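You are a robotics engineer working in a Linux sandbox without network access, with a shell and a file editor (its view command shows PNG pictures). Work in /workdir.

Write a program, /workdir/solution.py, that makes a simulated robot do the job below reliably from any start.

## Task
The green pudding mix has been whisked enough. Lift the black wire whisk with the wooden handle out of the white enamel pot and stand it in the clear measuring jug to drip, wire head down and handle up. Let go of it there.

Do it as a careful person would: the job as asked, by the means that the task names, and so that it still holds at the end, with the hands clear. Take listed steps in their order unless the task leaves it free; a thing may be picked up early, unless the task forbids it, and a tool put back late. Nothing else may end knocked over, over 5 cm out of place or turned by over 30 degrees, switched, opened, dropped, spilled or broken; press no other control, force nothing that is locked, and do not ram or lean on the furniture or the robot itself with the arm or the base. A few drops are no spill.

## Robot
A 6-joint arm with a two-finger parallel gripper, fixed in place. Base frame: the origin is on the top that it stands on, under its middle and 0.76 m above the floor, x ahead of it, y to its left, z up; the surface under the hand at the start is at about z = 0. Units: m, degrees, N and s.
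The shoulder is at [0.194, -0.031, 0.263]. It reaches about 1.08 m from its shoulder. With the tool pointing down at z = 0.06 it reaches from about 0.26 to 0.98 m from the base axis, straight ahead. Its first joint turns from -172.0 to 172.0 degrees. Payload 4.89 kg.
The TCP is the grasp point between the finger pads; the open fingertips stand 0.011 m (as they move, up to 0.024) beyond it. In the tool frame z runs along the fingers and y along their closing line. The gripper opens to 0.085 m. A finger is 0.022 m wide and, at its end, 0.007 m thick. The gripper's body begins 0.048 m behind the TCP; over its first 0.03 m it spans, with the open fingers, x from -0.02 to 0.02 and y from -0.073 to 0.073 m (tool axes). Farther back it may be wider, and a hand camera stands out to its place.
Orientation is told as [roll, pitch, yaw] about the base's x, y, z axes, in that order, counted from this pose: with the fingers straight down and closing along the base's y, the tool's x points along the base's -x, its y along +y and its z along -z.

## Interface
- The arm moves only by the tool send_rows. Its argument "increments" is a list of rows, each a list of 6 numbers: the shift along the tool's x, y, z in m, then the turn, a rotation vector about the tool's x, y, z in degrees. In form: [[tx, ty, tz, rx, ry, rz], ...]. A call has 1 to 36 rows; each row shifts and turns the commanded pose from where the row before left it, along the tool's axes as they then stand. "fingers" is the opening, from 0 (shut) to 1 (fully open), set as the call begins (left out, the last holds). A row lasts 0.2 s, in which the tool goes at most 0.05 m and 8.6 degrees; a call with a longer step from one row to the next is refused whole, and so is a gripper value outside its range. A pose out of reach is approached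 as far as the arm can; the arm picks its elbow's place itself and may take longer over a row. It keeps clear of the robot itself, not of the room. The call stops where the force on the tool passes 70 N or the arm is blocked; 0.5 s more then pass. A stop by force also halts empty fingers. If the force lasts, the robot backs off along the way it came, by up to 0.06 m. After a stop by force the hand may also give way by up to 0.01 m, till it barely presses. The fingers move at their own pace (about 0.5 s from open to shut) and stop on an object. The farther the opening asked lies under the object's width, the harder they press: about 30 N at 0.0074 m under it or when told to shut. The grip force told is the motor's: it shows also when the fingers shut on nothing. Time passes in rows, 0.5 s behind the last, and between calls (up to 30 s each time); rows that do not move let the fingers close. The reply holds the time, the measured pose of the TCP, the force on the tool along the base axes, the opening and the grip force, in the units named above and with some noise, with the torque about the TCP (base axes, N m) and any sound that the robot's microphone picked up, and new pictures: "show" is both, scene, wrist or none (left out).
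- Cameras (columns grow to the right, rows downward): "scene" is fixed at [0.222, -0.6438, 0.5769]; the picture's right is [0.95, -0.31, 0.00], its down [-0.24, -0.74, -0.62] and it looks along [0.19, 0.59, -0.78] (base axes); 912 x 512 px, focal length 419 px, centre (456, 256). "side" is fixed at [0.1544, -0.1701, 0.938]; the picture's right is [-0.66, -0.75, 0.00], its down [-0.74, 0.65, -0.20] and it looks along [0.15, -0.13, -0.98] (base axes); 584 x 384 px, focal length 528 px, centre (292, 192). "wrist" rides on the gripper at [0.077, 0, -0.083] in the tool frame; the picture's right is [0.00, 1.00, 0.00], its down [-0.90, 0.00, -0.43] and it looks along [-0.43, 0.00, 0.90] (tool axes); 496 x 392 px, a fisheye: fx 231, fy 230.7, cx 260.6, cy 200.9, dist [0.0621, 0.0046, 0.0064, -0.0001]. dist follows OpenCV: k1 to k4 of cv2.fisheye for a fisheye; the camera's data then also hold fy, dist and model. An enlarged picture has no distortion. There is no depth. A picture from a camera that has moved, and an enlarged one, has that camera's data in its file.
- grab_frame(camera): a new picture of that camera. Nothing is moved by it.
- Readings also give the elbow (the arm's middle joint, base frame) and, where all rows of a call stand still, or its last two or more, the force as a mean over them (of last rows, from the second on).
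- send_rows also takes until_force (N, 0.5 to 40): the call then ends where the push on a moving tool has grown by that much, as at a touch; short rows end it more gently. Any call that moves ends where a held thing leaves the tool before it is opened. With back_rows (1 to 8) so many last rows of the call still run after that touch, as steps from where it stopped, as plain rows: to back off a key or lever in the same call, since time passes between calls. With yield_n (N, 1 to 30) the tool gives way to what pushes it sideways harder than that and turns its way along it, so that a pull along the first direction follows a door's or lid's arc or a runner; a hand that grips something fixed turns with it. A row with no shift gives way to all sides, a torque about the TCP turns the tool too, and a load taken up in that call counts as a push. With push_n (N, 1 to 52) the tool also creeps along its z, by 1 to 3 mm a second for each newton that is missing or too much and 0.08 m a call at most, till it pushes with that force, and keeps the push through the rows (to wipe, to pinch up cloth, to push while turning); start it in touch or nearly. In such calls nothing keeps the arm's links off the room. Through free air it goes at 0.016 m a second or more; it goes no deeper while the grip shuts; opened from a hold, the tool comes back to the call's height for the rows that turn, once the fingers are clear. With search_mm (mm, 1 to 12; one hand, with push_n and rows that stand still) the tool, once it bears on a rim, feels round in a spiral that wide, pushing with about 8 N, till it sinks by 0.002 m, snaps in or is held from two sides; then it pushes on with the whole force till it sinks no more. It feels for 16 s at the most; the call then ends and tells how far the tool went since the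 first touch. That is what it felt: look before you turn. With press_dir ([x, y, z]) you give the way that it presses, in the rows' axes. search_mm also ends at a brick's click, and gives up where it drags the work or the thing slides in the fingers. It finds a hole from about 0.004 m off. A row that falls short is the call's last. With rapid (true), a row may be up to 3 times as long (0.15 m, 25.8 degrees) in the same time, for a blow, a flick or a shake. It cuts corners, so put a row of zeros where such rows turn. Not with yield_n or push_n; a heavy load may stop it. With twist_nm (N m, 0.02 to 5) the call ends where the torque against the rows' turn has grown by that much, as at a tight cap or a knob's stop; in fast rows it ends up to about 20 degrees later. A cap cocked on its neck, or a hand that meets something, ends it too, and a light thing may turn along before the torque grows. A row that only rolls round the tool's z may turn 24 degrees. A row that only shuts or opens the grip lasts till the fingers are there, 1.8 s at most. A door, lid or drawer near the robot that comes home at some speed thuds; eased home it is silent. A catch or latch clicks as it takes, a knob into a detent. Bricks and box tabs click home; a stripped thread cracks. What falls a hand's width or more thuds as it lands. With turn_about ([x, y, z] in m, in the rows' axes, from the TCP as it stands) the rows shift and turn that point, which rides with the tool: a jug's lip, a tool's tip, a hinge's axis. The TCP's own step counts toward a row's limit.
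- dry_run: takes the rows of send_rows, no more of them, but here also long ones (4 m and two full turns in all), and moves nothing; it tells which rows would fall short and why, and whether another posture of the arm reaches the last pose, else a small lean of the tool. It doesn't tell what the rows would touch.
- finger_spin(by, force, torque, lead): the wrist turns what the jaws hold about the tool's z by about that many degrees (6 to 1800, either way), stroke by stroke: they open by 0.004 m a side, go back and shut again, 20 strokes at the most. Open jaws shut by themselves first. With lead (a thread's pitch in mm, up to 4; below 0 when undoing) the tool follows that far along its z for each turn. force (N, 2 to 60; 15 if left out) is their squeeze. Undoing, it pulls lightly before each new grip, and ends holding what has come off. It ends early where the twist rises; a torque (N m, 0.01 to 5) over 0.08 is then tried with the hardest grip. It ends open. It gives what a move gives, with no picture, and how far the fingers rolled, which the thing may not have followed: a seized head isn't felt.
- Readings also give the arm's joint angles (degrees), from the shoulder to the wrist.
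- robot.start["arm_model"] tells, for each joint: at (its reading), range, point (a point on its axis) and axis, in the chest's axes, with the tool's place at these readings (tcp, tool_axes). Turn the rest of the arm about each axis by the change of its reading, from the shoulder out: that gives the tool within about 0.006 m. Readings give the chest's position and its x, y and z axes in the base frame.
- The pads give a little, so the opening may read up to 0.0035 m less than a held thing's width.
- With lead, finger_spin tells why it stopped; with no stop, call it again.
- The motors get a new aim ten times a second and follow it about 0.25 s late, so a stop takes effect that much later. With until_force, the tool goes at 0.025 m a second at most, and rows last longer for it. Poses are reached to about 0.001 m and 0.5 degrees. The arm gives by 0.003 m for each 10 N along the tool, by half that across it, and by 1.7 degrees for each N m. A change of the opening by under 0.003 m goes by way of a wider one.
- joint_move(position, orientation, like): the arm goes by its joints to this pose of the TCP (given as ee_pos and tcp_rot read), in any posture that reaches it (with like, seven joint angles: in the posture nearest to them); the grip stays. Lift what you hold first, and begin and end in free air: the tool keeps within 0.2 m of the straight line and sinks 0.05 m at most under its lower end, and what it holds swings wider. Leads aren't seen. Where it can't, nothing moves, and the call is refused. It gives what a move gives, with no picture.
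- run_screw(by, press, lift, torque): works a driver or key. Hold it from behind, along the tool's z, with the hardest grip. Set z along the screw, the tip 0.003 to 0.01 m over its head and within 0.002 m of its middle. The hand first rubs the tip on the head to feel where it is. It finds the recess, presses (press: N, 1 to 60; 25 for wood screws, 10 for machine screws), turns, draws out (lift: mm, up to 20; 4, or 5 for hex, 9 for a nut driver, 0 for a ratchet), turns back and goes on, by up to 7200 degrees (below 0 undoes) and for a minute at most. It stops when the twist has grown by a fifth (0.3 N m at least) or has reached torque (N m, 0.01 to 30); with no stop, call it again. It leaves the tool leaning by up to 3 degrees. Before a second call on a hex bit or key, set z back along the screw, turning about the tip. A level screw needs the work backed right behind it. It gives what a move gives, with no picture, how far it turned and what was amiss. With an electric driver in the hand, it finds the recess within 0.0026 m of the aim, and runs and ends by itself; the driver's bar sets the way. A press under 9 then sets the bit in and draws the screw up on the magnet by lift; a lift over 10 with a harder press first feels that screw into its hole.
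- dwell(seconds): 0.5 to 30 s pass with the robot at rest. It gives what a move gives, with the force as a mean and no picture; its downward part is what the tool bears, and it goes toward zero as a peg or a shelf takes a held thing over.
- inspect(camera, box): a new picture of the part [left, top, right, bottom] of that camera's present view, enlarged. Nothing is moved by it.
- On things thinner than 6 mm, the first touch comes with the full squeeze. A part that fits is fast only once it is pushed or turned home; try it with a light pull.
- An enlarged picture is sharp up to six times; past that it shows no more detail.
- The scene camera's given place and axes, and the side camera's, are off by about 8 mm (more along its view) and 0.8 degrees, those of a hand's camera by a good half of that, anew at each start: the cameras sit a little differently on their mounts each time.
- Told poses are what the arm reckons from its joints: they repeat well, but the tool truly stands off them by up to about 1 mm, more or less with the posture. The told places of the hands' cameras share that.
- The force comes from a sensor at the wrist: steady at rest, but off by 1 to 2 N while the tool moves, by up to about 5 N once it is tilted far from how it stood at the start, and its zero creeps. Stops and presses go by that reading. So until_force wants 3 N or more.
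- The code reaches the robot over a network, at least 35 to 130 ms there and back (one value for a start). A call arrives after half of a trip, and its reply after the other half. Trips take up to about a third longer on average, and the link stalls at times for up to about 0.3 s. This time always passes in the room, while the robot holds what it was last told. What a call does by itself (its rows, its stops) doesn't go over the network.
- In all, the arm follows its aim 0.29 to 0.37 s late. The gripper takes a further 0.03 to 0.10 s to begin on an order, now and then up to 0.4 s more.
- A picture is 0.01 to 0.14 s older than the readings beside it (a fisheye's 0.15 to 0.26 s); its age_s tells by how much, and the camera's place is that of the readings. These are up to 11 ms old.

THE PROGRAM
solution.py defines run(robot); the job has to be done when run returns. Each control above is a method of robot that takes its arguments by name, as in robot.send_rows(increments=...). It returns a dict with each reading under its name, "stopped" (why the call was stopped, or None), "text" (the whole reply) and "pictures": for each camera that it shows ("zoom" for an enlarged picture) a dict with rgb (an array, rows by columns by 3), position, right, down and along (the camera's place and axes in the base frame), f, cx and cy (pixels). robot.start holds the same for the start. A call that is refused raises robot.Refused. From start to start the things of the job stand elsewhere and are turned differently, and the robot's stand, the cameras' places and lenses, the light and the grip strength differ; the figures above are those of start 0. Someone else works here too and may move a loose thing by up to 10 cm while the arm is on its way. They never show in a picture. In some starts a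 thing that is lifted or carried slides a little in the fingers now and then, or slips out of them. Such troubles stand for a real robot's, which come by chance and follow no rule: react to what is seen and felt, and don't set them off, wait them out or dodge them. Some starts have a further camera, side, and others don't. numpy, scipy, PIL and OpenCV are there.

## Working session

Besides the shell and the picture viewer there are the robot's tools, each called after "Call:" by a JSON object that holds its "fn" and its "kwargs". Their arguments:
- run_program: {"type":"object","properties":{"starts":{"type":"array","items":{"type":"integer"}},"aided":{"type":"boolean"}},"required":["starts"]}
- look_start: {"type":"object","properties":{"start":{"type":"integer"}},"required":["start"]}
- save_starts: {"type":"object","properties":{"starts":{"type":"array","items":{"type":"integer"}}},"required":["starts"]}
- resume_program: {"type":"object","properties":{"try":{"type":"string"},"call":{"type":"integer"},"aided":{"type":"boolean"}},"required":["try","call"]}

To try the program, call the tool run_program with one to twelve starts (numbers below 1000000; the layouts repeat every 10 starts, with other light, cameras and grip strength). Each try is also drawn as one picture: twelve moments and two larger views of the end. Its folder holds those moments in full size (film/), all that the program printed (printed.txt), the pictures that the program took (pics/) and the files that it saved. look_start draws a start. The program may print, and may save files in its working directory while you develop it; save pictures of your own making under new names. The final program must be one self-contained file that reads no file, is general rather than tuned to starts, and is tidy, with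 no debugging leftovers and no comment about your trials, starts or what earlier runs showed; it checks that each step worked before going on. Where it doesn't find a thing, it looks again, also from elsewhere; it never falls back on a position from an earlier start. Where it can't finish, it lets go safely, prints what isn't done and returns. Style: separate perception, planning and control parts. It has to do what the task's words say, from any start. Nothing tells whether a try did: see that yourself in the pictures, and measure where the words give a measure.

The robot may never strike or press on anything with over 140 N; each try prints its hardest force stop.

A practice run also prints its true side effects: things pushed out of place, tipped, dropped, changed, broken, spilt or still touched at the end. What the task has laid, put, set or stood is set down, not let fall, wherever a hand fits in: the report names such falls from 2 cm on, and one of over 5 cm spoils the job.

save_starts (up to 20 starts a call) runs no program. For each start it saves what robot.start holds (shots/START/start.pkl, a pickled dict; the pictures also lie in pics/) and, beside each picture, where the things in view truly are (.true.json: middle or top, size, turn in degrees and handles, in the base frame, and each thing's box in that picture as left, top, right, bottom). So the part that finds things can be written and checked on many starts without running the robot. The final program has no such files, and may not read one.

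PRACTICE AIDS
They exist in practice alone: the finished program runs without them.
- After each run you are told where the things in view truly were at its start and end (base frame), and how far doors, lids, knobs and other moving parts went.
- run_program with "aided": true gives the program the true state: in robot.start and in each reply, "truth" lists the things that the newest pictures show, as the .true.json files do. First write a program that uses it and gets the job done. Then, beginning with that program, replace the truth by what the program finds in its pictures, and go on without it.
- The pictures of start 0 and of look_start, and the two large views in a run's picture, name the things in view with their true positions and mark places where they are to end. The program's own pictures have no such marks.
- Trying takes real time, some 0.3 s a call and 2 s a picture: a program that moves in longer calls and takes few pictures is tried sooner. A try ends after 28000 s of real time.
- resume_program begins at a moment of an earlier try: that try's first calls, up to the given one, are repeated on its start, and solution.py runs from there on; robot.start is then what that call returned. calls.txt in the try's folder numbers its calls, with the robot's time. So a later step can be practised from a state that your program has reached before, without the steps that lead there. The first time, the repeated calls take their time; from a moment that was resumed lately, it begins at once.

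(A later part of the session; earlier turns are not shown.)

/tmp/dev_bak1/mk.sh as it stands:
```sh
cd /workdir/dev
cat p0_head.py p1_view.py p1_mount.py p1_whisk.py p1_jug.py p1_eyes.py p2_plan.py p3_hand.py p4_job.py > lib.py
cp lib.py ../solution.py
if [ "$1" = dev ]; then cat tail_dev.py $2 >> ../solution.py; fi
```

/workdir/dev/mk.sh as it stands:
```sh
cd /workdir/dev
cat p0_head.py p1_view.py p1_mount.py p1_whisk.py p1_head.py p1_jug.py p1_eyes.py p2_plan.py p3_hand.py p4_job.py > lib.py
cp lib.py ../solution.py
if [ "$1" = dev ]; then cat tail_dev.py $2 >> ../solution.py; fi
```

```bash
cd /workdir/dev; cat p1_head.py p1_jug.py p1_eyes.py
```

```text
def wire_curves(count, roll):
    """Points along each wire loop, in the frame of a whisk that is rolled by so much."""
    spans = np.sqrt(np.linalg.norm(np.diff(WIRE_LOOPS, axis=1), axis=2)).mean(axis=0)
    loops = interpolate.CubicSpline(np.r_[0.0, np.cumsum(spans)], WIRE_LOOPS, axis=1, bc_type="natural")
    return loops(np.linspace(0.03, 0.97, count) * spans.sum()) @ turn(UP, roll).T


class WireMatcher:
    """Tells how well curves in a picture run along thin black lines."""

    def __init__(self, view, blur):
        self.bends = [-blur ** 2 * ndimage.gaussian_filter(view.wire, blur, order=order)
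                      for order in ((2, 0), (1, 1), (0, 2))]

    def match(self, curves, shifts=(0.0,), order=1):
        """Total over the last two axes of an array of pixels, for each sideways shift."""
        dx, dy = np.moveaxis(unit(np.gradient(curves, axis=-2)), -1, 0)
        totals = []
        for shift in shifts:
            cells = [curves[..., 1] - 0.5, curves[..., 0] - 0.5 + shift]
            yy, xy, xx = (ndimage.map_coordinates(bend, cells, order=order) for bend in self.bends)
            across = xx * dy * dy - 2 * xy * dx * dy + yy * dx * dx
            totals.append(np.sum(across - np.abs(xx + yy - across), axis=(-2, -1)))
        return np.array(totals)


def search_head(view, grip, held):
    """Of all ways that the whisk may have swung and slid, the one that puts its loops on wires.

    Gives its own axes (as rows) and its butt in the tool frame, and its roll.
    """
    slant = np.degrees(np.arctan2(-held.axis[0], -held.axis[2]))
    butt = turn([0, 1, 0], slant).T @ held.butt * [1, 0, 1]
    butts = butt + np.arange(-0.018, 0.025, 0.006)[:, None] * UP
    rolls, shifts = np.arange(0, 360, 10), (-3.0, -1.0, 1.0, 3.0)
    curves = butts[:, None, None, None] + np.array([wire_curves(14, roll) for roll in rolls])
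    matcher, options = WireMatcher(view, 1.8), []
    for trial in np.arange(slant - 27.0, slant + 18.0, 0.75):
        axes = turn([0, 1, 0], trial).T
        merit = matcher.match(view.project(grip.p + curves @ (axes @ grip.R.T)), shifts, order=0)
        shift, slide, roll = np.unravel_index(merit.argmax(), merit.shape)
        axes = turn([1, 0, 0], -0.3 * shifts[shift]).T @ axes
        options.append((merit.max(), axes, butts[slide] @ axes, rolls[roll]))
    return max(options, key=lambda option: option[0])[1:]


def fit_load(view, grip, held):
    """The whisk in the fingers as both wires and handle show it, and how clearly the wires do."""
    frame, butt, roll = search_head(view, grip, held)
    grasped, wires = -butt @ frame[2], wire_curves(40, roll)
    play = np.array([3.0, 2.0, 30.0, 3.0, 50.0, 50.0, 0.4])

    def varied(x):
        """The whisk shifted (mm), turned (mm at its head) and rolled, and its wires' pixels."""
        axes = Rotation.from_rotvec(x[3:6] * [0.005, 0.005, 0.04]).as_matrix().T @ frame
        whisk = Whisk(butt + grasped * (frame[2] - axes[2]) + 0.001 * x[:3] @ frame, -axes[2]).carried_by(grip)
        return whisk, view.project(whisk.butt + wires @ axes @ grip.R.T)

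    def cost(x):
        whisk, curves = varied(x)
        outline, outward = handle_outline(whisk, view.position)
        outline += 0.001 * x[6] * outward * (np.abs(outward @ whisk.axis) < 0.1)[:, None]
        errors = np.sum((view.project(outline) - edges) * normals, axis=1)
        return (weights @ np.log1p((errors / slack) ** 2) - 5.0 * matcher.match(curves)[0]
                + 0.5 * np.sum((x / play) ** 2))

    x = np.zeros(7)
    for blur, reach, slack in ((1.8, 0.004, 1.2), (1.1, 0.002, 0.6)):
        matcher = WireMatcher(view, blur)
        edges, normals, weights = find_edges(view, varied(x)[0], reach)
        points = handle_outline(varied(x)[0], view.position)[0]
        weights *= view.shows(view.project(points), 5.0) & ((points - grip.p) @ grip.R[:, 2] > PAD_REACH)
        x = optimize.minimize(cost, x, method="BFGS", options=dict(eps=0.01, maxiter=25)).x
    whisk, curves = varied(x)
    return whisk, matcher.match(curves)[0] / max(view.shows(curves).sum(), 60)


def held_whisk(view, grip, held):
    """The whisk as it now sits in the fingers, in the tool frame, or None."""
    for swing in (0.0, -40.0):
        R = turn([0, 1, 0], swing)
        whisk, clarity = fit_load(view, grip, Whisk(R @ held.butt, R @ held.axis))
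        if clarity > 0.07:
            return whisk.seen_from(grip)
    return None


class LevelPicture:
    """A square of a level plane as a view shows it: where its edges run and its colours fade."""

    STEP = 0.002

    def __init__(self, view, z, around, reach):
        marks = np.arange(-reach, reach, self.STEP)
        x, y = np.meshgrid(around[0] + marks, around[1] + marks)
        self.points = np.dstack([x, y, np.full_like(x, z)])
        pixels = view.project(self.points)
        steep = unit(view.position - self.points)[..., 2] > 0.35
        seen = view.shows(pixels) & steep & (view.sample(view.value, pixels) > 8.0)
        self.seen = ndimage.minimum_filter(seen, 5).astype(np.float32)

        slopes = self._slopes(view.sample(view.rgb, pixels), 0.6)
        double = ndimage.gaussian_filter(np.sum(slopes * slopes, axis=2), 0.8)
        power = ndimage.gaussian_filter(np.sum(np.abs(slopes) ** 2, axis=2), 0.8)
        grain = np.percentile(np.r_[power[self.seen > 0], 1.0], 30) + 1.0
        crest = np.minimum(power / (ndimage.gaussian_filter(power, 2.5) + grain), 1.3)
        self.edge_strength = self.seen * crest * np.abs(double) / (power + grain)
        self.edge_normal = np.angle(double) / 2

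        colourfulness = np.linalg.norm(view.tint - 0.5 * view.cast - GREY_TINT, axis=2)
        slopes = self._slopes(view.sample(colourfulness.astype(np.float32), pixels), 0.8)
        self.colouring = self.seen * slopes / np.hypot(np.abs(slopes), 0.1)

    @staticmethod
    def _slopes(image, blur):
        image = cv2.GaussianBlur(image, (0, 0), blur)
        return cv2.Sobel(image, -1, 1, 0) + 1j * cv2.Sobel(image, -1, 0, 1)

    def _round_mean(self, field, radius, order):
        """Mean over a circle round each place of the part of a field that turns with the circle."""
        half = int(radius / self.STEP) + 4
        y, x = np.mgrid[-half:half + 1, -half:half + 1]
        ring = np.exp(-0.5 * ((np.hypot(x, y) - radius / self.STEP) / 0.8) ** 2)
        kernel = ring / ring.sum() * np.exp(1j * order * np.arctan2(y, x))
        return sum(cv2.filter2D(part(field).astype(np.float32), -1, part(kernel),
                                borderType=cv2.BORDER_CONSTANT) for part in (np.real, np.imag))

    def circle_edges(self, radius):
        """For each place: how much of a circle round it runs along an edge."""
        return sum(self._round_mean(self.edge_strength * np.exp(1j * order * self.edge_normal),
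                                    radius, order) for order in (2, 4, 6)) / 3

    def circle_veil(self, radius):
        """For each place: how much of a circle round it has paler colours inside than outside."""
        return self._round_mean(self.colouring, radius, 1)

    def stroke_edges(self, start, end):
        """How much of the line between two points runs along an edge."""
        cells = (np.linspace(start, end, 12)[None, :, :2] - self.points[0, 0, :2]) / self.STEP
        rows, columns = np.clip(np.round(cells[0].T[::-1]).astype(int), 0, len(self.points) - 1)
        off = self.edge_normal[rows, columns] - np.radians(bearing(end - start) + 90.0)
        return np.mean(self.edge_strength[rows, columns] * (np.cos(2 * off) + np.cos(4 * off))) / 2


def jug_scores(view, around, reach):
    """Places on the counter, and how well the jug's rim and floor show over each of them."""
    rim = LevelPicture(view, JUG_HEIGHT, around, reach + JUG_RIM_RADIUS)
    floor = LevelPicture(view, JUG_FLOOR, around, reach + JUG_RIM_RADIUS)
    scores = (0.45 * rim.circle_edges(JUG_RIM_RADIUS) + 0.15 * rim.circle_veil(JUG_RIM_RADIUS)
              + 0.4 * ndimage.maximum_filter(floor.circle_edges(JUG_BASE_RADIUS), 3))
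    places = rim.points * [1, 1, 0]
    return places, scores * (np.abs(places - at_height(around, 0.0)).max(axis=2) < reach)


def locate_jug(view, around, reach, least):
    """The jug's exact place in one view of the hand camera, if it shows well enough."""
    places, scores = jug_scores(view, around, reach)
    best = np.unravel_index(scores.argmax(), scores.shape)
    return places[best] if scores[best] > least else None


def sight_jug(views, around, reach, ruled_out=()):
    """The jug's rough place by all views together, or None."""
    total = 0.0
    for view in views:
        places, scores = jug_scores(view, around, reach)
        total = total + np.maximum(ndimage.maximum_filter(scores, 11) - 0.15, 0.0)
    for place in ruled_out:
        total[np.linalg.norm(places - place, axis=2) < 0.05] = 0.0
    best = np.unravel_index(ndimage.gaussian_filter(total, 3).argmax(), total.shape)
    return places[best] if total[best] > 0.25 else None


def spout_bearing(view, centre):
    """Which way the spout points, from its two flanks and the sides of the handle opposite."""
    rim = LevelPicture(view, JUG_HEIGHT - 0.003, centre, JUG_HANDLE_REACH + 0.01)

    def evidence(spout):
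        ahead, total = heading(spout), 0.0
        for sign in (1, -1):
            side = centre + sign * JUG_HANDLE_WIDTH / 2 * heading(spout + 90)
            total += rim.stroke_edges(side - (JUG_RIM_RADIUS + 0.005) * ahead,
                                      side - (JUG_HANDLE_REACH - 0.01) * ahead)
            total += rim.stroke_edges(centre + JUG_RIM_RADIUS * 1.04 * heading(spout + sign * 22),
                                      centre + JUG_SPOUT_REACH * heading(spout + sign * 3))
        return total

    return max(range(-180, 180, 3), key=evidence)


class Eyes:
    """Takes the pictures, and learns from the open pads how the hand camera sits."""

    def __init__(self, robot):
        self.robot = robot
        self.fixed_cameras = [name for name in robot.start["pictures"] if name != "wrist"]
        self.pad_sights, self.offset = [], np.zeros(3)

    def _picture(self, camera):
        return self.robot.grab_frame(camera=camera)["pictures"][camera]

    def fixed_views(self):
        return [View(self._picture(camera)) for camera in self.fixed_cameras]

    def wrist_view(self, pose, gap):
        """What the hand camera shows beyond the gripper's palm."""
        picture = self._picture("wrist")
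        if len(self.pad_sights) < 3 and gap > FULL_OPENING - 0.002:
            self.pad_sights.append((View(picture), pose))
            self.offset = mount_offset(self.pad_sights)
        palm = View(picture, self.offset).project(pose.point([0.022, 0.0, -PALM_DEPTH]))
        return View(picture, self.offset, rows=int(palm[1]))
```

```bash
cd /workdir/dev; cat p2_plan.py
```

```text
# ---------------------------------------------------------------------------------------
# Planning
# ---------------------------------------------------------------------------------------

Scene = namedtuple("Scene", "pot jug", defaults=(None, None))    # where they stand, if known

STAND_LOW = np.array([-0.135, -0.225, 0.0])  # the robot's own plate and camera pole
STAND_HIGH = np.array([0.160, 0.150, 0.102])
POLE = np.array([-0.085, -0.175, 0.0])
POLE_RADIUS = 0.03
CAMERA_IN_TOOL = np.array([0.077, 0.0, -0.083])
CAMERA_AXIS = np.array([-0.43, 0.0, 0.90])
PAD_CORNERS = np.array([(x, side * y, z) for x, side in product((-0.011, 0.011), (-1, 1))
                        for y, z in ((HANDLE_RADIUS + 0.007, PAD_REACH), (GRASP_OPENING / 2 + 0.007, 0.021))])

EASY_LOW = np.array([-360, -40, 12, -360, 15, -360])     # joint angles that keep the elbow over
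EASY_HIGH = np.array([360, 360, 360, 360, 165, 360])     # the stand, and arm and wrist bent

CLUTTER_HEIGHT = 0.21                        # cartons and bottles on the counter
TRAVEL_HEIGHT = 0.32
VIEW_HEIGHT = 0.42                           # of the hand camera
ENTRY_HEIGHT = JUG_HEIGHT + 0.03             # of the whisk's tip
CARRY_HEIGHT = ENTRY_HEIGHT + HEAD_FROM_TIP  # of its head
APPROACH = 0.09
RETREAT = 0.11
JUG_SLANT = 66.0                             # the most with which the whisk can be stood upright
REST_LEAN = 16.0                             # nearly touches the rim of the jug


class Arm:
    """Kinematics of the arm in its elbow-up posture, and its room to move."""

    def __init__(self, start):
        model = start["arm_model"]
        points = np.delete(np.array(model["point"]), 2, axis=0)
        axes = unit(np.delete(np.array(model["axis"]), 2, axis=0))
        across = axes[1]
        self.low, self.high = np.delete(np.array(model["range"]), 2, axis=0).T
        self.shoulder = points[0] + UP * start["chest position"][2]
        self.upper = np.linalg.norm(np.cross(points[2] - points[1], across))
        self.fore = np.linalg.norm(np.cross(points[3] - points[2], across))
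        self.side = (points[5] - points[0]) @ across
        self.wrist = abs((points[5] - points[4]) @ axes[4])
        self.tool = (np.array(model["tcp"]) - points[4]) @ axes[5]

    def solve(self, poses):
        """Joint angles (NaN out of reach) and the points and axes of the links."""
        p = np.array([pose.p for pose in poses])
        R = np.array([pose.R for pose in poses])
        z = R[:, :, 2]
        wrist = p - self.tool * z
        rel = wrist - self.shoulder
        with np.errstate(invalid="ignore"):
            pan = (np.arctan2(rel[:, 1], rel[:, 0])
                   - np.arcsin(self.side / np.hypot(rel[:, 0], rel[:, 1])))
            ahead = np.stack([np.cos(pan), np.sin(pan), 0 * pan], axis=1)
            across = np.cross(UP, ahead)
            out = unit(np.cross(z, across))
            pitch = np.arctan2(-out[:, 2], np.sum(out * ahead, axis=1))
            fore_end = rel - self.wrist * out - self.side * across
            r, h = np.sum(fore_end * ahead, axis=1), fore_end[:, 2]
            bend = np.arccos((r * r + h * h - self.upper ** 2 - self.fore ** 2)
                             / (2 * self.upper * self.fore))
        lift = np.arctan2(r, h) - np.arctan2(self.fore * np.sin(bend),
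                                             self.upper + self.fore * np.cos(bend))
        swing = np.arccos(np.clip(np.sum(z * across, axis=1), -1, 1))
        roll = np.arctan2(-np.sum(R[:, :, 1] * out, axis=1), -np.sum(R[:, :, 0] * out, axis=1))
        q = np.degrees(np.stack([pan, lift, bend, lift + bend - pitch, swing, -roll], axis=1))
        q[:, 0] = wrap(q[:, 0])
        elbow = self.upper * (ahead * np.sin(lift)[:, None] + UP * np.cos(lift)[:, None])
        links = dict(p=p, R=R, wrist=wrist, out=out, across=across,
                     elbow=self.shoulder + elbow, fore_end=self.shoulder + fore_end)
        return q, links

    def angles(self, pose):
        return self.solve([pose])[0][0]

    def orientation(self, q):
        return (turn(UP, q[0]) @ turn([0, 1, 0], q[1] + q[2] - q[3])
                @ turn([-1, 0, 0], q[4] - 90.0) @ turn(-UP, q[5]) @ TOOL_DOWN)

    def rate(self, poses, scene, held=None, leaving=False):
        """Cost of a path: 0 with ample room, infinite where it cannot be followed.

        When the arm is leaving the first pose, the path only has to be no tighter than that.
        """
        q, links = self.solve(poses)
        if np.isnan(q).any() or np.abs(np.diff(q, axis=0)).max(initial=0.0) > 90.0:
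            return np.inf
        slack = np.minimum(q - np.maximum(self.low, EASY_LOW), np.minimum(self.high, EASY_HIGH) - q)
        body, surroundings, lowest = self._room(links, scene, held)
        room = np.column_stack([(slack - 2.0) / 12.0, body / 0.05, surroundings / 0.03])
        if (room < (np.minimum(room[0] - 0.01, 0.0) if leaving else 0.0)).any():
            return np.inf
        tightness = np.clip(1.0 - room.min(axis=0), 0.0, 1.0) ** 2
        return (0.75 * tightness[:6].sum() + 3.0 * tightness[6:].sum()
                + max(0.0, CLUTTER_HEIGHT + 0.02 - lowest) / 0.03)

    def _room(self, links, scene, held):
        """Each pose's gap to the robot itself and to the surroundings; the wrist's lowest point."""
        p, R, wrist, out = links["p"], links["R"], links["wrist"], links["out"]
        across, elbow, fore_end = links["across"], links["elbow"], links["fore_end"]
        housings = [(fore_end + t * across, 0.047) for t in (-0.02, 0.05)]
        housings += [(wrist - t * out, 0.047) for t in (0.125, 0.06, 0.0)]
        housings += [(wrist + t * R[:, :, 2], 0.045) for t in (-0.025, 0.05, 0.09)]
        hand = [(p + R @ np.array(centre), radius) for centre, radius in (
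            ((0, 0, -0.12), 0.062), ((0, 0, -0.08), 0.04), (CAMERA_IN_TOOL, 0.035),
            ((0, 0.04, -0.05), 0.025), ((0, -0.04, -0.05), 0.025),
            ((0, GRASP_OPENING / 2, 0), 0.008), ((0, -GRASP_OPENING / 2, 0), 0.008))]
        load = [] if held is None else [(p + R @ held.head, HEAD_RADIUS + 0.01),
                                        (p + R @ held.along(0.15), 0.02)]
        foot, offset = self.shoulder * [1, 1, 0], self.side * across
        pole = (POLE, POLE + 1.5 * UP, POLE_RADIUS)
        trunk = [(foot, self.shoulder + 0.02 * UP, 0.066), pole,
                 (self.shoulder, self.shoulder + 1.15 * offset, 0.066),
                 (self.shoulder + offset, elbow + offset, 0.055)]
        upper = [(self.shoulder + offset + t * (elbow - self.shoulder), 0.062)
                 for t in (0.0, 0.3, 0.6, 1.0)] + [(elbow, 0.062)]
        body = np.min([gap_to_rods(housings + hand + load, trunk), gap_to_rods(upper, [pole]),
                       gap_to_rods(hand + load, [(elbow, fore_end, 0.042)])], axis=0)

        centres, radii = stack_balls(housings + hand)
        beside = np.maximum(np.maximum(STAND_LOW - centres, centres - STAND_HIGH), 0.0)
        gaps = [centres[..., 2], np.linalg.norm(beside, axis=-1)]
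        if scene.pot is not None:
            gaps.append(gap_to_drum(centres, scene.pot, POT_RADIUS, POT_HEIGHT))
        if scene.jug is not None:
            foot, spout = scene.jug.centre, heading(scene.jug.spout)
            wall = np.interp(centres[..., 2], (0.0, JUG_HEIGHT), (JUG_BASE_RADIUS, JUG_RIM_RADIUS))
            gaps += [gap_to_drum(centres, foot, wall, JUG_HEIGHT),
                     gap_to_drum(centres, foot + (JUG_SPOUT_REACH - 0.025) * spout, 0.025, JUG_HEIGHT),
                     gap_to_drum(centres, foot - (JUG_HANDLE_REACH - 0.025) * spout, 0.025, JUG_HEIGHT)]
        lowest = min(centre[:, 2].min() - radius for centre, radius in housings[:5])
        return body, (np.min(gaps, axis=0) - radii).min(axis=0), lowest


def stack_balls(balls):
    return np.array([centre for centre, _ in balls]), np.array([[radius] for _, radius in balls])


def gap_to_rods(balls, rods):
    centres, radii = stack_balls(balls)
    gaps = []
    for a, b, radius in rods:
        t = np.sum((centres - a) * (b - a), axis=-1) / np.sum((b - a) ** 2, axis=-1)
        nearest = a + np.clip(t, 0.0, 1.0)[..., None] * (b - a)
        gaps.append((np.linalg.norm(centres - nearest, axis=-1) - radii - radius).min(axis=0))
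    return np.min(gaps, axis=0)


def gap_to_drum(points, centre, radius, height):
    beside = np.hypot(points[..., 0] - centre[0], points[..., 1] - centre[1]) - radius
    return np.hypot(np.maximum(beside, 0.0), np.maximum(points[..., 2] - height, 0.0))


def straight(a, b, pivot=np.zeros(3), steps=8):
    """Poses from a to b along which the pivot, a point of the tool, goes in a straight line."""
    rotation = a.turn_to(b)
    path = []
    for t in np.linspace(0.0, 1.0, steps + 1):
        R = a.R @ Rotation.from_rotvec(t * rotation, degrees=True).as_matrix()
        path.append(Pose((1 - t) * a.point(pivot) + t * b.point(pivot) - R @ pivot, R))
    return path


def swept(arm, a, b, bow, pivot=np.zeros(3), steps=16):
    """Poses from a to b, turning as the joints allow.

    With bow 0 the pivot goes in a straight line, with bow 1 in an arc round the robot.
    """
    qa, qb = arm.solve([a, b])[0]
    if np.isnan(qa).any() or np.isnan(qb).any():
        return straight(a, b, pivot, steps)
    first, last = a.point(pivot) - arm.shoulder, b.point(pivot) - arm.shoulder
    path = []
    for t in np.linspace(0.0, 1.0, steps + 1):
        line = (1 - t) * first + t * last
        radius = (1 - t) * np.hypot(*first[:2]) + t * np.hypot(*last[:2])
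        arc = at_height(radius * heading((1 - t) * bearing(first) + t * bearing(last)), line[2])
        R = arm.orientation((1 - t) * qa + t * qb)
        path.append(Pose(arm.shoulder + (1 - bow) * line + bow * arc - R @ pivot, R))
    return path


def cheapest(options):
    """The (cost, plan) of least cost; the plan is None if none is feasible."""
    cost, plan = min(options, key=lambda option: option[0], default=(np.inf, None))
    return (cost, plan) if np.isfinite(cost) else (np.inf, None)


def plan_rise(arm, here, height):
    """The empty hand's way up, with a swing round the robot if the elbow would get wedged."""
    low, options = here.raised_to(height - 0.09), []
    for swing in (0, 8, -8, 16, -16):
        R = turn(UP, swing)
        aside = Pose(arm.shoulder + R @ (low.p - arm.shoulder), R @ low.R)
        path = [here] + straight(low, aside, steps=2) + [aside.raised_to(height)]
        options.append((arm.rate(path, Scene(), leaving=True) + arm.rate(path[-1:], Scene())
                        + abs(swing) / 16.0, path))
    return cheapest(options)[1] or options[0][1]


def plan_travel(arm, a, b, scene, held=None):
    """A level way between two poses in free air."""
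    pivot = np.zeros(3) if held is None else held.head
    options = []
    for bow in (0.0, 0.5, 1.0, 1.5):
        path = swept(arm, a, b, bow, pivot)
        options.append((arm.rate(path, scene, held, leaving=True) + 0.3 * bow, path))
        if options[-1][0] < 0.3 * bow + 0.15:
            break
    return cheapest(options)


def looking_down(yaw):
    return turn(UP, yaw) @ TOOL_DOWN


def best_reached(arm, here, options, scene, held, tries):
    """Of (cost, goal, plan), the plan that is cheapest with the way to its goal, and that way."""
    ways = []
    for cost, goal, plan in sorted(options, key=lambda option: option[0])[:tries]:
        if cost < cheapest(ways)[0]:
            extra, way = plan_travel(arm, here, goal, scene, held)
            ways.append((cost + extra, (plan, way)))
    return cheapest(ways)[1] or (None, None)


def plan_view(arm, here, target, height, scene, held=None, yaw=None):
    """A way to hold the hand camera over a target, with the fingers out of its view."""
    options = []
    for choice, aside in product(range(-180, 180, 15), (0.02, 0.09, 0.15, -0.06)):
        R = looking_down(choice)
        goal = Pose(at_height(target - aside * heading(choice), height) - R @ CAMERA_IN_TOOL, R)
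        wanted = arm.angles(here)[5] - arm.angles(goal)[5] if yaw is None else wrap(choice - yaw)
        cost = arm.rate([goal], scene, held) + abs(wanted) / 200.0 + max(3.0 * aside, -15.0 * aside)
        if np.isfinite(cost):
            options.append((cost, goal, None))
    return best_reached(arm, here, options, scene, held, 12)[1]


def plan_sidestep(arm, here, scene):
    """A short level move across the hand camera's view."""
    across = unit(at_height(here.R[:, 1], 0.0))
    paths = [[here, here.shifted(step * across)] for step in (0.07, -0.07)]
    return cheapest([(arm.rate(path, scene, leaving=True) + 0.1 * np.linalg.norm(path[1].p), path)
                     for path in paths])[1]


def off_counter(pose):
    """The pose, raised if need be so that the pads stay clear of the counter."""
    return pose.raised_to(0.003 - (PAD_CORNERS @ pose.R[2]).min())


def grasp_pose(whisk, slant, roll, from_butt):
    """The fingers at slant to the handle, the camera facing the head; None if they cannot close."""
    over = turn(whisk.axis, roll) @ unit(UP - whisk.axis * whisk.axis[2])
    sine, cosine = np.sin(np.radians(slant)), np.cos(np.radians(slant))
    z = -cosine * whisk.axis - sine * over
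    x = -sine * whisk.axis + cosine * over
    room = PALM_DEPTH - 0.011 - HANDLE_RADIUS * sine
    grasp = Pose(whisk.along(min(from_butt, room / max(cosine, 0.1))), np.column_stack([x, np.cross(z, x), z]))
    raised = off_counter(grasp)
    return raised if raised.p[2] < grasp.p[2] + 0.018 else None


def holding(held, head, yaw, lean):
    """The pose that puts the held whisk's head there, its handle leaning towards yaw."""
    R = looking_down(yaw)
    wanted = UP * np.cos(np.radians(lean)) + heading(yaw) * np.sin(np.radians(lean))
    now = R @ held.axis
    R = turn(np.cross(now, wanted), angle_between(now, wanted)) @ R
    return Pose(head - R @ held.head, R)


def carrying_lean(held):
    """The lean of the whisk that leaves the tool upright, or nearly so."""
    return min(held.slant, JUG_SLANT)


def plan_lift(arm, here, held, scene):
    """Up off its support, then turned head down with the head kept over the same spot."""
    whisk = held.carried_by(here)
    clear = here.shifted(0.03 * UP)
    options = []
    for swing, head_height in product((0, 15, -15, 30, -30, 60, -60), (0.26, CARRY_HEIGHT)):
        top = holding(held, at_height(whisk.head, head_height), bearing(whisk.axis) + swing,
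                      carrying_lean(held))
        path = [here] + straight(clear, top, held.head)
        cost = arm.rate(path, scene, leaving=True) + abs(swing) / 60.0 + 8.0 * (0.26 - head_height)
        options.append((cost, path))
        if options[-1][0] < 0.2:
            break
    return cheapest(options)


def plan_grasp(arm, whisk, scene):
    """The grasp that suits the approach and the lift best.

    A small slant keeps the head in the hand camera's view and the tool nearly upright at the jug.
    """
    options = []
    for slant, roll, from_butt in product((26, 31, 36, 43, 50, 57, 64, 75, 85, 95, 105),
                                          (0, 12, -12, 25, -25, 40, -40), (0.06, 0.025, 0.09)):
        grasp = grasp_pose(whisk, slant, roll, from_butt)
        tilt = np.inf if grasp is None else angle_between(grasp.R[:, 2], -UP)
        if tilt < 48.0:
            cost = ((slant - 26) / 15.0 + abs(roll) / 60.0 + max(0.0, tilt - 35.0) / 15.0
                    + 25.0 * abs(from_butt - 0.06))
            way_in = straight(grasp.backed_off(APPROACH), grasp, steps=3)
            options.append((cost + arm.rate(way_in, scene), grasp))
    options = sorted((option for option in options if np.isfinite(option[0])), key=lambda o: o[0])
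    return cheapest([(cost + 0.5 * plan_lift(arm, grasp, whisk.seen_from(grasp), scene)[0], grasp)
                     for cost, grasp in options[:10]])[1]


def plan_put_back(arm, here, held, home, scene):
    """The way to hold the whisk over where it first rested, and the pose in which it rests there."""
    resting = holding(held, home.head, bearing(home.axis), 90.0 - home.elevation)
    return plan_travel(arm, here, resting.shifted(0.14 * UP), scene, held)[1], resting


class Placing(namedtuple("Placing", "yaw lean_to first_lean stand_off")):
    """The hand's yaw at the jug and the bearing for the handle to lean in.

    The whisk arrives with first_lean and by stand_off beside the jug, so as not to hide it.
    """

    def beside(self, held, jug):
        head = at_height(jug.centre + self.stand_off, CARRY_HEIGHT + 0.01)
        return holding(held, head, self.yaw, self.first_lean)

    def upright(self, held, jug, tip_height):
        return holding(held, at_height(jug.centre, tip_height + HEAD_FROM_TIP), self.yaw, 0.0)

    def leaned(self, held, upright, lean=REST_LEAN):
        R = turn(np.cross(UP, heading(self.lean_to)), lean) @ upright.R
        return Pose(upright.point(held.head) - R @ held.head, R)

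    def stages(self, held, jug):
        poses = [self.upright(held, jug, z) for z in (ENTRY_HEIGHT, 0.08, 0.0)]
        resting = self.leaned(held, poses[-1])
        return poses + [resting, resting.backed_off(RETREAT)]


def view_angle(pose, point):
    """How far from the middle of the hand camera's picture a point lies."""
    return angle_between(pose.R @ CAMERA_AXIS, point - pose.point(CAMERA_IN_TOOL))


def plan_placing(arm, here, held, scene):
    """How to stand the whisk in the jug, and the way to the pose beside it.

    The handle best leans away from the hand, and onto neither the spout nor the jug's handle.
    """
    if held.slant > JUG_SLANT:
        return None, None
    jug, roll, head = scene.jug, arm.angles(here)[5], held.carried_by(here).head
    options = []
    for yaw in range(-180, 180, 15):
        endings = []
        for aside in (0, 40, -40, 75, -75):
            from_spout = abs(wrap(yaw + aside - jug.spout))
            cost = abs(aside) / 60.0 + 0.8 * (from_spout < 45.0) + 0.3 * (from_spout > 140.0)
            stages = Placing(yaw, yaw + aside, 0.0, 0.0).stages(held, jug)
            endings.append((cost + arm.rate(stages, scene), yaw + aside))
        ending_cost, lean_to = cheapest(endings)
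        if lean_to is None:
            continue
        for share, side in product((1.0, 0.5), (90, -90, 130, -130, 180)):
            placing = Placing(yaw, lean_to, share * carrying_lean(held), 0.11 * heading(yaw + side))
            beside = placing.beside(held, jug)
            way_in = straight(beside, placing.upright(held, jug, ENTRY_HEIGHT), held.head, steps=3)
            cost = (arm.rate(way_in, scene, held) + abs(arm.angles(beside)[5] - roll) / 150.0
                    + max(0.0, view_angle(beside, at_height(jug.centre, JUG_HEIGHT)) - 32.0) / 10.0
                    + 2.0 * flat_distance(head, beside.point(held.head)) + 0.4 * (side == 180))
            if np.isfinite(cost):
                options.append((ending_cost + cost, beside, placing))
    return best_reached(arm, here, options, scene, held, 40)
```

```bash
cd /workdir/dev; cat p3_hand.py p4_job.py; cat tail_dev.py x_drop.py rep.py ed.py
```

```text
# ---------------------------------------------------------------------------------------
# Control
# ---------------------------------------------------------------------------------------

ATTEMPTS = 7
MAX_ROWS = 36
ROW_TIME = 0.2


class Setback(Exception):
    """A step did not work out; the job is taken up again from what is seen then."""


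class Hand:
    """Moves the tool along paths of poses and keeps the latest readings."""

    def __init__(self, robot):
        self.robot = robot
        self.reading = robot.start
        self.aim = self.pose

    @property
    def pose(self):
        R = Rotation.from_euler("xyz", self.reading["tcp_rot"], degrees=True).as_matrix()
        return Pose(np.array(self.reading["ee_pos"], float), R @ TOOL_DOWN)

    @property
    def gap(self):
        return self.reading["finger_gap"]

    def move(self, path, speed=0.2, until_force=None):
        """Follow the poses; tell whether the last one was reached without a stop."""
        options = {} if until_force is None else {"until_force": until_force}
        for poses in self._timed([self.aim] + list(path), speed, eased=until_force is None):
            rows = [[*map(float, a.R.T @ (b.p - a.p)), *map(float, a.turn_to(b))]
                    for a, b in zip([self.aim] + poses, poses)]
            self.reading = self.robot.send_rows(increments=rows, **options)
            self.aim, pose = poses[-1], self.pose
            missed = max(np.linalg.norm(pose.p - self.aim.p) / 0.004,
                         np.linalg.norm(pose.turn_to(self.aim)) / 1.5)
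            if self.reading["stopped"] or missed > 1.0:
                self.aim = pose
            if self.reading["stopped"] or missed > 2.5:
                return False
        return True

    def set_fingers(self, gap):
        self.reading = self.robot.send_rows(increments=[[0.0] * 6] * 3, fingers=gap / FULL_OPENING)

    def open_to(self, gap):
        if self.gap < gap - 0.004:
            self.set_fingers(gap)

    def rest(self, seconds):
        self.reading = self.robot.dwell(seconds=seconds)

    @staticmethod
    def _timed(path, speed, eased):
        """The path cut into rows, as one list of poses for each call."""
        shift, twist = speed * ROW_TIME, min(7.0, 200.0 * speed * ROW_TIME)
        lengths = [max(np.linalg.norm(b.p - a.p) / shift, np.linalg.norm(a.turn_to(b)) / twist, 1e-6)
                   for a, b in zip(path, path[1:])]
        marks = np.r_[0.0, np.cumsum(lengths)]
        calls = int(marks[-1] // (MAX_ROWS - 4)) + 1
        share = marks[-1] / calls
        ramp = [0.25, 0.5, 0.75] if eased else []
        rates = ramp + [1.0] * max(int(np.ceil(share - 2 * sum(ramp))), 0 if eased else 1) + ramp[::-1]
        for call in range(calls):
            poses = []
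            for mark in share * (call + np.cumsum(rates) / sum(rates)):
                i = min(np.searchsorted(marks, mark, side="right") - 1, len(lengths) - 1)
                t, a, b = (mark - marks[i]) / lengths[i], path[i], path[i + 1]
                R = a.R @ Rotation.from_rotvec(t * a.turn_to(b), degrees=True).as_matrix()
                poses.append(Pose(a.p + t * (b.p - a.p), R))
            yield poses


def stands_in(whisk, jug):
    return (whisk.elevation > 45.0 and whisk.hovering < 0.04
            and flat_distance(whisk.head, jug.centre) < JUG_RIM_RADIUS)


def settled_in(jug, lean_to):
    """The whisk at rest in the jug: its head against one wall, its neck on the rim opposite."""
    head = at_height(jug.centre + (HEAD_RADIUS - JUG_BASE_RADIUS) * heading(lean_to), HEAD_FROM_TIP)
    neck = at_height(jug.centre + (JUG_RIM_RADIUS - 0.02) * heading(lean_to), JUG_HEIGHT + 0.008)
    axis = unit(neck - head)
    return Whisk(head + (WHISK_LENGTH - HEAD_FROM_TIP) * axis, axis)


class Job:
    """The steps of the job, and what is known of the things between them."""

    def __init__(self, robot):
        self.hand, self.eyes, self.arm = Hand(robot), Eyes(robot), Arm(robot.start)
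        overview = View(robot.start["pictures"]["scene"])
        self.open_spaces = [0.4 * heading(bearing(place)) for place in
                            (overview.on_plane(overview.centre, 0.0), self.hand.pose.p)]
        self.jug = None
        self.whisk = None            # where it was last seen at rest or let go
        self.home = None             # where it lay in the pot when it was first taken
        self.held = None             # in the tool frame, while it is in the fingers

    @property
    def pot(self):
        whisk = self.home or self.whisk
        return whisk and at_height(whisk.along(0.75 * WHISK_LENGTH), 0.0)

    @property
    def scene(self):
        return Scene(self.pot, self.jug)

    def attempt(self):
        """One go at the job from whatever state things are in."""
        self.rise()
        if self.held is None:
            self.find_whisk()
            self.find_jug()
            if stands_in(self.whisk, self.jug):
                return
            self.approach_whisk()
            self.pick_up()
        placing = self.bring_to_jug()
        self.lower_into_jug(placing)
        self.lean(placing)
        self.let_go()
        self.check_result(placing)
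        self.rise()

    # Moving

    def go(self, path, speed, until_force=None):
        if path is None:
            raise Setback("there is no free way for the arm")
        arrived = self.hand.move(path, speed, until_force)
        self.check_grip()
        if not arrived:
            raise Setback("the hand was stopped on its way")

    def check_grip(self):
        if self.held is not None and abs(self.hand.gap - 2 * HANDLE_RADIUS) > 0.007:
            self.whisk, self.held = self.held.carried_by(self.hand.pose), None
            raise Setback("the whisk is not in the fingers")

    def rise(self):
        """Up until the hand and its load clear what stands on the counter."""
        here = self.hand.aim
        if self.held is None:
            self.hand.open_to(GRASP_OPENING)
            path = plan_rise(self.arm, here, TRAVEL_HEIGHT + self.headroom)
        else:
            path = [here.raised_to(here.p[2] + CARRY_HEIGHT - here.point(self.held.head)[2])]
        if np.linalg.norm(path[-1].p - here.p) > 0.005:
            self.hand.move(path, 0.1)
        self.check_grip()
        if self.held is None:
            self.hand.open_to(FULL_OPENING)

    @property
    def headroom(self):
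        """Extra height for the empty hand while the whisk may be standing upright."""
        return 0.0 if self.whisk is None else float(np.clip(self.whisk.butt[2] - 0.18, 0.0, 0.1))

    def look_down_on(self, place, yaw=None, speed=0.2):
        """Bring the hand camera over a place; tell whether the arm gets there."""
        self.rise()
        height = VIEW_HEIGHT + (self.headroom if self.held is None else 0.13)
        path = plan_view(self.arm, self.hand.aim, place, height, self.scene, self.held, yaw)
        if path is not None:
            self.go(path, speed)
        return path is not None

    # Looking

    def wrist_view(self):
        return self.eyes.wrist_view(self.hand.pose, self.hand.gap)

    def lookouts(self):
        """The views of all cameras, from here and then from one vantage point after another."""
        yield [self.wrist_view()] + self.eyes.fixed_views()
        known = [self.pot, self.jug and self.jug.centre]
        for place in [place for place in known if place is not None] + self.open_spaces:
            for aside in (120, -120):
                if self.look_down_on(place, bearing(place) + aside, 0.1):
                    yield [self.wrist_view()] + self.eyes.fixed_views()

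    def survey(self, expected):
        """The resting whisk as seen from here and from a step aside, or None."""
        first = self.wrist_view()
        self.go(plan_sidestep(self.arm, self.hand.aim, self.scene), 0.1)
        return survey_whisk([first, self.wrist_view()], expected)

    def find_whisk(self):
        ruled_out = []
        for views in self.lookouts():
            rough = sight_whisk(views, ruled_out)
            if rough is None:
                continue
            self.whisk = rough
            if self.look_down_on(rough.along(0.1), bearing(rough.axis)):
                seen = self.survey(rough)
                if seen is not None:
                    self.whisk = seen
                    return
            ruled_out.append(rough.butt)
        raise Setback("the whisk is not to be seen")

    def look_at_whisk(self):
        """Measure the resting whisk again; the view is returned for further use."""
        view = self.wrist_view()
        seen = track_whisk(view, self.whisk)
        if seen is None:
            raise Setback("the whisk is no longer where it was")
        self.whisk = seen
        return view

    def find_jug(self):
        ruled_out = []
        for views in self.lookouts():
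            rough = sight_jug(views, self.pot, 0.7, ruled_out)
            if rough is None:
                continue
            if self.look_down_on(rough):
                view = self.wrist_view()
                centre = locate_jug(view, rough, 0.14, 0.3)
                if centre is not None:
                    self.jug = Jug(centre, spout_bearing(view, centre))
                    return
            ruled_out.append(rough)
        raise Setback("the jug is not to be seen")

    def jug_has_moved(self, view):
        """Check the jug's place in passing, and keep it up to date."""
        expected, tolerance = self.jug.centre, 0.012
        centre = locate_jug(view, expected, 0.13, 0.25)
        if centre is None:
            centre, tolerance = sight_jug(self.eyes.fixed_views(), expected, 0.13), 0.03
        moved = centre is not None and flat_distance(centre, expected) > tolerance
        if moved:
            self.jug = self.jug._replace(centre=centre)
        return moved

    def look_at_load(self):
        """Measure how the whisk sits in the fingers; the view is returned for further use."""
        view = self.wrist_view()
        seen = held_whisk(view, self.hand.pose, self.held)
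        if seen is None:
            self.hand.rest(0.5)
            self.check_grip()
        else:
            self.held = seen
        return view

    # Taking the whisk

    def grasp(self):
        grasp = plan_grasp(self.arm, self.whisk, self.scene)
        if grasp is None:
            raise Setback("the arm cannot get at the handle")
        return grasp

    def approach_whisk(self):
        """Go to a hand's width from the handle, and see that nothing has been moved meanwhile."""
        ready = self.grasp().backed_off(APPROACH)
        above = ready.raised_to(0.24 + self.headroom)
        way = plan_travel(self.arm, self.hand.aim, above, self.scene)[1]
        self.go(way and way + [ready], 0.15)
        if self.jug_has_moved(self.look_at_whisk()):
            raise Setback("the jug has been moved")

    def pick_up(self):
        grasp, expected = self.grasp(), self.whisk
        self.hand.set_fingers(GRASP_OPENING)
        self.go([grasp.backed_off(APPROACH - 0.02)], 0.08)
        self.go([grasp], 0.025, until_force=5.0)
        self.look_at_whisk()
        correction = self.whisk.along(0.04) - expected.along(0.04)
        self.go([off_counter(grasp.shifted(correction))], 0.025, until_force=5.0)
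        self.hand.set_fingers(0.0)
        self.home, self.held = self.home or self.whisk, self.whisk.seen_from(self.hand.aim)
        self.check_grip()
        self.go(plan_lift(self.arm, self.hand.aim, self.held, self.scene)[1], 0.1)
        if self.held.slant < JUG_SLANT:
            self.look_at_load()

    def put_back(self):
        """Lay the whisk in the pot as it first lay, and let go."""
        way, resting = plan_put_back(self.arm, self.hand.aim, self.held, self.home, self.scene)
        self.go(way, 0.1)
        self.hand.move([resting], 0.025, until_force=3.0)
        self.let_go()

    # Standing it in the jug

    def bring_to_jug(self):
        """Carry the whisk to where the jug shows beside it, and measure both there."""
        for _ in range(4):
            placing, way = plan_placing(self.arm, self.hand.aim, self.held, self.scene)
            if placing is None:
                self.put_back()
                raise Setback("the grip did not suit the jug, so the whisk is back in the pot")
            self.go(way, 0.13)
            view, expected = self.look_at_load(), self.jug.centre
            centre = locate_jug(view, expected, 0.15, 0.3)
            if centre is None:
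                self.find_jug()
            elif flat_distance(centre, expected) > 0.015:
                self.jug = Jug(centre, spout_bearing(view, centre))
            else:
                self.jug = self.jug._replace(centre=centre)
                return placing
        raise Setback("the jug does not stay put")

    def lower_into_jug(self, placing):
        """Down the middle of the jug until the tip touches its floor, then just off it."""
        def upright(tip_height):
            return straight(self.hand.aim, placing.upright(self.held, self.jug, tip_height), self.held.head)

        def check():
            if self.jug_has_moved(self.look_at_load()):
                raise Setback("the jug has been moved")

        self.go(upright(ENTRY_HEIGHT), 0.08)
        check()
        self.go(upright(ENTRY_HEIGHT), 0.05)
        self.go(upright(0.05), 0.025, until_force=4.0)
        check()
        self.go(upright(0.03), 0.025, until_force=4.0)
        untouched = self.hand.move(upright(-0.015), 0.012, until_force=3.0)
        self.check_grip()
        check()
        if untouched or abs(self.held.carried_by(self.hand.pose).tip[2] - JUG_FLOOR) > 0.015:
            raise Setback("the whisk did not come to rest on the floor of the jug")
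        self.go([self.hand.aim.shifted(0.002 * UP)], 0.03)

    def lean(self, placing):
        """Tilt the whisk about its head towards the rim, where it will come to rest."""
        here = self.hand.aim
        self.hand.move(straight(here, placing.leaned(self.held, here), self.held.head), 0.025, until_force=4.0)
        self.check_grip()

    def let_go(self):
        self.whisk, self.held = self.held.carried_by(self.hand.pose), None
        self.hand.set_fingers(0.04)
        self.hand.set_fingers(FULL_OPENING)
        self.hand.move([self.hand.aim.backed_off(RETREAT)], 0.06)

    def check_result(self, placing):
        self.jug_has_moved(self.wrist_view())
        seen = self.survey(settled_in(self.jug, placing.lean_to))
        if seen is None or not stands_in(seen, self.jug):
            raise Setback("the whisk is not seen standing in the jug")

    def give_up(self):
        """Set a held whisk down, in the pot if that can be done, and take the hand away."""
        with suppress(Setback):
            self.rise()
            if self.held is not None:
                self.put_back()
        if self.held is not None:
            self.hand.move([self.hand.aim.shifted(-0.3 * UP)], 0.025, until_force=3.0)
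            self.let_go()
        self.rise()


def run(robot):
    job = Job(robot)
    for _ in range(ATTEMPTS):
        try:
            job.attempt()
            print("Done: the whisk stands in the jug, head down, and the hand is clear.")
            return
        except (Setback, robot.Refused) as trouble:
            print(f"Setback: {trouble}.")
    with suppress(robot.Refused):
        job.give_up()
    print("Not done: the whisk has not been stood in the jug.")


import pickle, sys, traceback, time
class Spy:
    def __init__(self, robot):
        self.r = robot; self.Refused = robot.Refused; self.start = robot.start; self.known = {}; self.n = 0
        self.log = open('dev.log', 'w'); self.job = None; self.note(robot.start, 'start')
    def say(self, *a): print(*a, file=self.log, flush=True)
    def where(self):
        names = [f.name for f in traceback.extract_stack() if f.name in ('find_whisk','find_jug','approach_whisk','pick_up','bring_to_jug','lower_into_jug','check_result','lean','let_go','give_up','rise','put_back')]
        return names[0] if names else 'attempt'
    def note(self, r, tag):
        seen = [t['name'] for t in r.get('truth') or []]
        for t in r.get('truth') or []: self.known[t['name']] = t
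        j = self.job
        state = j and dict(pose=tuple(j.hand.pose), gap=j.hand.gap, offset=j.eyes.offset, held=j.held and tuple(j.held), whisk=j.whisk and tuple(j.whisk), jug=j.jug and tuple(j.jug))
        pickle.dump(dict(r, known=dict(self.known), seen=seen, tag=tag, state=state), open(f'{self.n:02d}_{tag}.pkl', 'wb')); self.n += 1
    def grab_frame(self, camera):
        r = self.r.grab_frame(camera=camera); self.note(r, f'{self.where()}_{camera}'); return r
    def inspect(self, **k):
        r = self.r.inspect(**k); self.note(r, f'{self.where()}_zoom'); return r
    def dwell(self, **k): return self.r.dwell(**k)
    def send_rows(self, **k):
        r = HOOK(self, k) if HOOK else self.r.send_rows(**k)
        sound = [l for l in r['text'].split('\n') if 'sound' in l or 'heard' in l]
        self.say('  move', self.where(), len(k['increments']), 't', r['time'], r['ee_pos'], 'F', r['wrist_force'], 'gap', r['finger_gap'], r['stopped'] or '', sound or '')
        return r
HOOK = None
plain_run = run; fit0 = fit_handle
def run(robot):
    spy = Spy(robot); g = globals(); init = Job.__init__
    def new_init(self, r): init(self, r); spy.job = self
    Job.__init__ = new_init
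    def mm(v): return (1e3 * np.asarray(v)).round(1).tolist()
    def werr(w):
        t = spy.known.get('whisk')
        return None if w is None else ('elev %.1f' % w.elevation, t and mm(w.along(0.15) - t['centre']), t and (t['centre'], t['yaw'], t['tilt']))
    def jerr(c):
        t = spy.known.get('jug')
        return None if c is None else (c[:2].round(3).tolist(), t and mm((c - t['top'])[:2]))
    def wrap_fn(owner, name, show):
        f = owner[name] if isinstance(owner, dict) else getattr(owner, name)
        def h(*a, **k):
            t = time.process_time(); out = f(*a, **k); spy.say(f'{spy.n - 1:02d}', name, '%.1fs' % (time.process_time() - t), show(out, *a)); return out
        owner.__setitem__(name, h) if isinstance(owner, dict) else setattr(owner, name, h)
    wrap_fn(g, 'survey_whisk', lambda o, *a: (werr(o), 'agree %.2f' % (o and fit0(a[0], o, (0.0015,), True)[1] or 0)))
    wrap_fn(g, 'track_whisk', lambda o, *a: (werr(o), 'agree %.2f' % (o and fit0([a[0]], o, (0.0015,), True)[1] or 0)))
    wrap_fn(g, 'held_whisk', lambda o, v, pose, held: o and (mm(o.butt), 'slant %.1f' % angle_between(o.axis, -UP), 'tip', mm(o.tip), werr(o.carried_by(pose))[:2]))
    wrap_fn(g, 'fit_load', lambda o, *a: 'clarity %.2f' % o[1])
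    wrap_fn(g, 'sight_whisk', lambda o, *a: werr(o))
    wrap_fn(g, 'sight_jug', lambda o, *a: jerr(o))
    wrap_fn(g, 'locate_jug', lambda o, *a: jerr(o))
    wrap_fn(g, 'mount_offset', lambda o, *a: mm(o))
    wrap_fn(g, 'plan_placing', lambda o, *a: o and o[0])
    def say(*a, **k):
        if 'file' not in k: spy.say('PRINT', *a)
        sys.modules['builtins'].print(*a, **k)
    g['print'] = say
    plain_run(spy)
PHASES = [('pick_up', 4, 0.35), ('pick_up', 4, 0.95), ('bring_to_jug', 1, 0.5), ('bring_to_jug', 1, 0.95), ('lower_into_jug', 1, 0.95), ('pick_up', 4, 0.65), ('bring_to_jug', 1, 0.25), ('lower_into_jug', 3, 0.5)]
STATE = dict(n=0, done=False)
def HOOK(spy, k):
    import os
    if 'phase' not in STATE:
        p = spy.start['ee_pos']
        STATE['phase'] = PHASES[int(round(abs(p[0] * 1e4) + abs(p[1] * 1e4))) % len(PHASES)]
        number = int(os.getcwd().split('start')[-1])
        if number >= 300: STATE['phase'] = PHASES[number // 10 % 10 % len(PHASES)]
        spy.say('PRINT phase', STATE['phase'])
    name, count, share = STATE['phase']
    if not STATE['done'] and spy.where() == name and 'fingers' not in k:
        STATE['n'] += 1
        if spy.job.held is not None and STATE['n'] >= count:
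            STATE['done'] = True
            rows = k['increments']
            spy.r.send_rows(**dict(k, increments=rows[:max(1, int(share * len(rows)))]))
            spy.r.send_rows(increments=[[0.0] * 6] * 3, fingers=0.42)
            r = spy.r.send_rows(increments=[[0.0] * 6] * 3, fingers=0.0)
            return dict(r, stopped='dropped')
    return spy.r.send_rows(**k)
import sys,glob,re,pickle,numpy as np
for d in sorted(glob.glob('/workdir/runs/'+sys.argv[1]+'*')):
    L=open(d+'/dev.log').read().split('\n')
    sl=[re.search(r'slant ([\d.]+)',l).group(1) if 'slant' in l else 'None' for l in L if 'held_whisk' in l]
    cl=[l.split()[-1][1:] for l in L if 'fit_load' in l]
    er=[max(map(abs,eval(re.findall(r'\[[^\[\]]*\]',l)[-1]))) for l in L if 'held_whisk' in l and l.endswith(']))')]
    js=[];ws=[]
    for f in sorted(glob.glob(d+'/*.pkl'),key=lambda f:int(f.split('/')[-1].split('_')[0])):
        k=pickle.load(open(f,'rb'))['known'];tag=f.split('/')[-1][:7]
        if 'jug' in k and (not js or np.linalg.norm(np.subtract(k['jug']['top'],js[-1][1]))>.0035): js.append((tag,k['jug']['top']))
    print(d.split('/')[-1],'slant',' '.join(sl[:9]),'| clar',min(cl,default=''),'| err',max(er,default=''),'| jug',[(t,(1e3*np.subtract(p,js[0][1]))[:2].round().tolist()) for t,p in js[1:6]],'| end',' '.join(l.split()[1][0]+(l.split('elev ')[1][:5].strip("',") if 'elev' in l else 'X')+'/'+l.split('agree ')[1][1:4] for l in L if 'agree' in l)[:200],[l[6:] for l in L if l.startswith('PRINT') and 'Done' not in l])
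def sub(f,a,b):
    s=open(f).read(); assert s.count(a)==1,(f,a,s.count(a)); open(f,'w').write(s.replace(a,b))
def between(f,a,b,new):
    s=open(f).read(); i=s.index(a); j=s.index(b,i) if b else len(s); open(f,'w').write(s[:i]+new+s[j:])
```

```bash
cd /workdir; sh dev/mk.sh dev; python3 -c "import ast;ast.parse(open('solution.py').read())"; ls runs | tail -3
```

```text
014_start335
014_start357
014_start363
```

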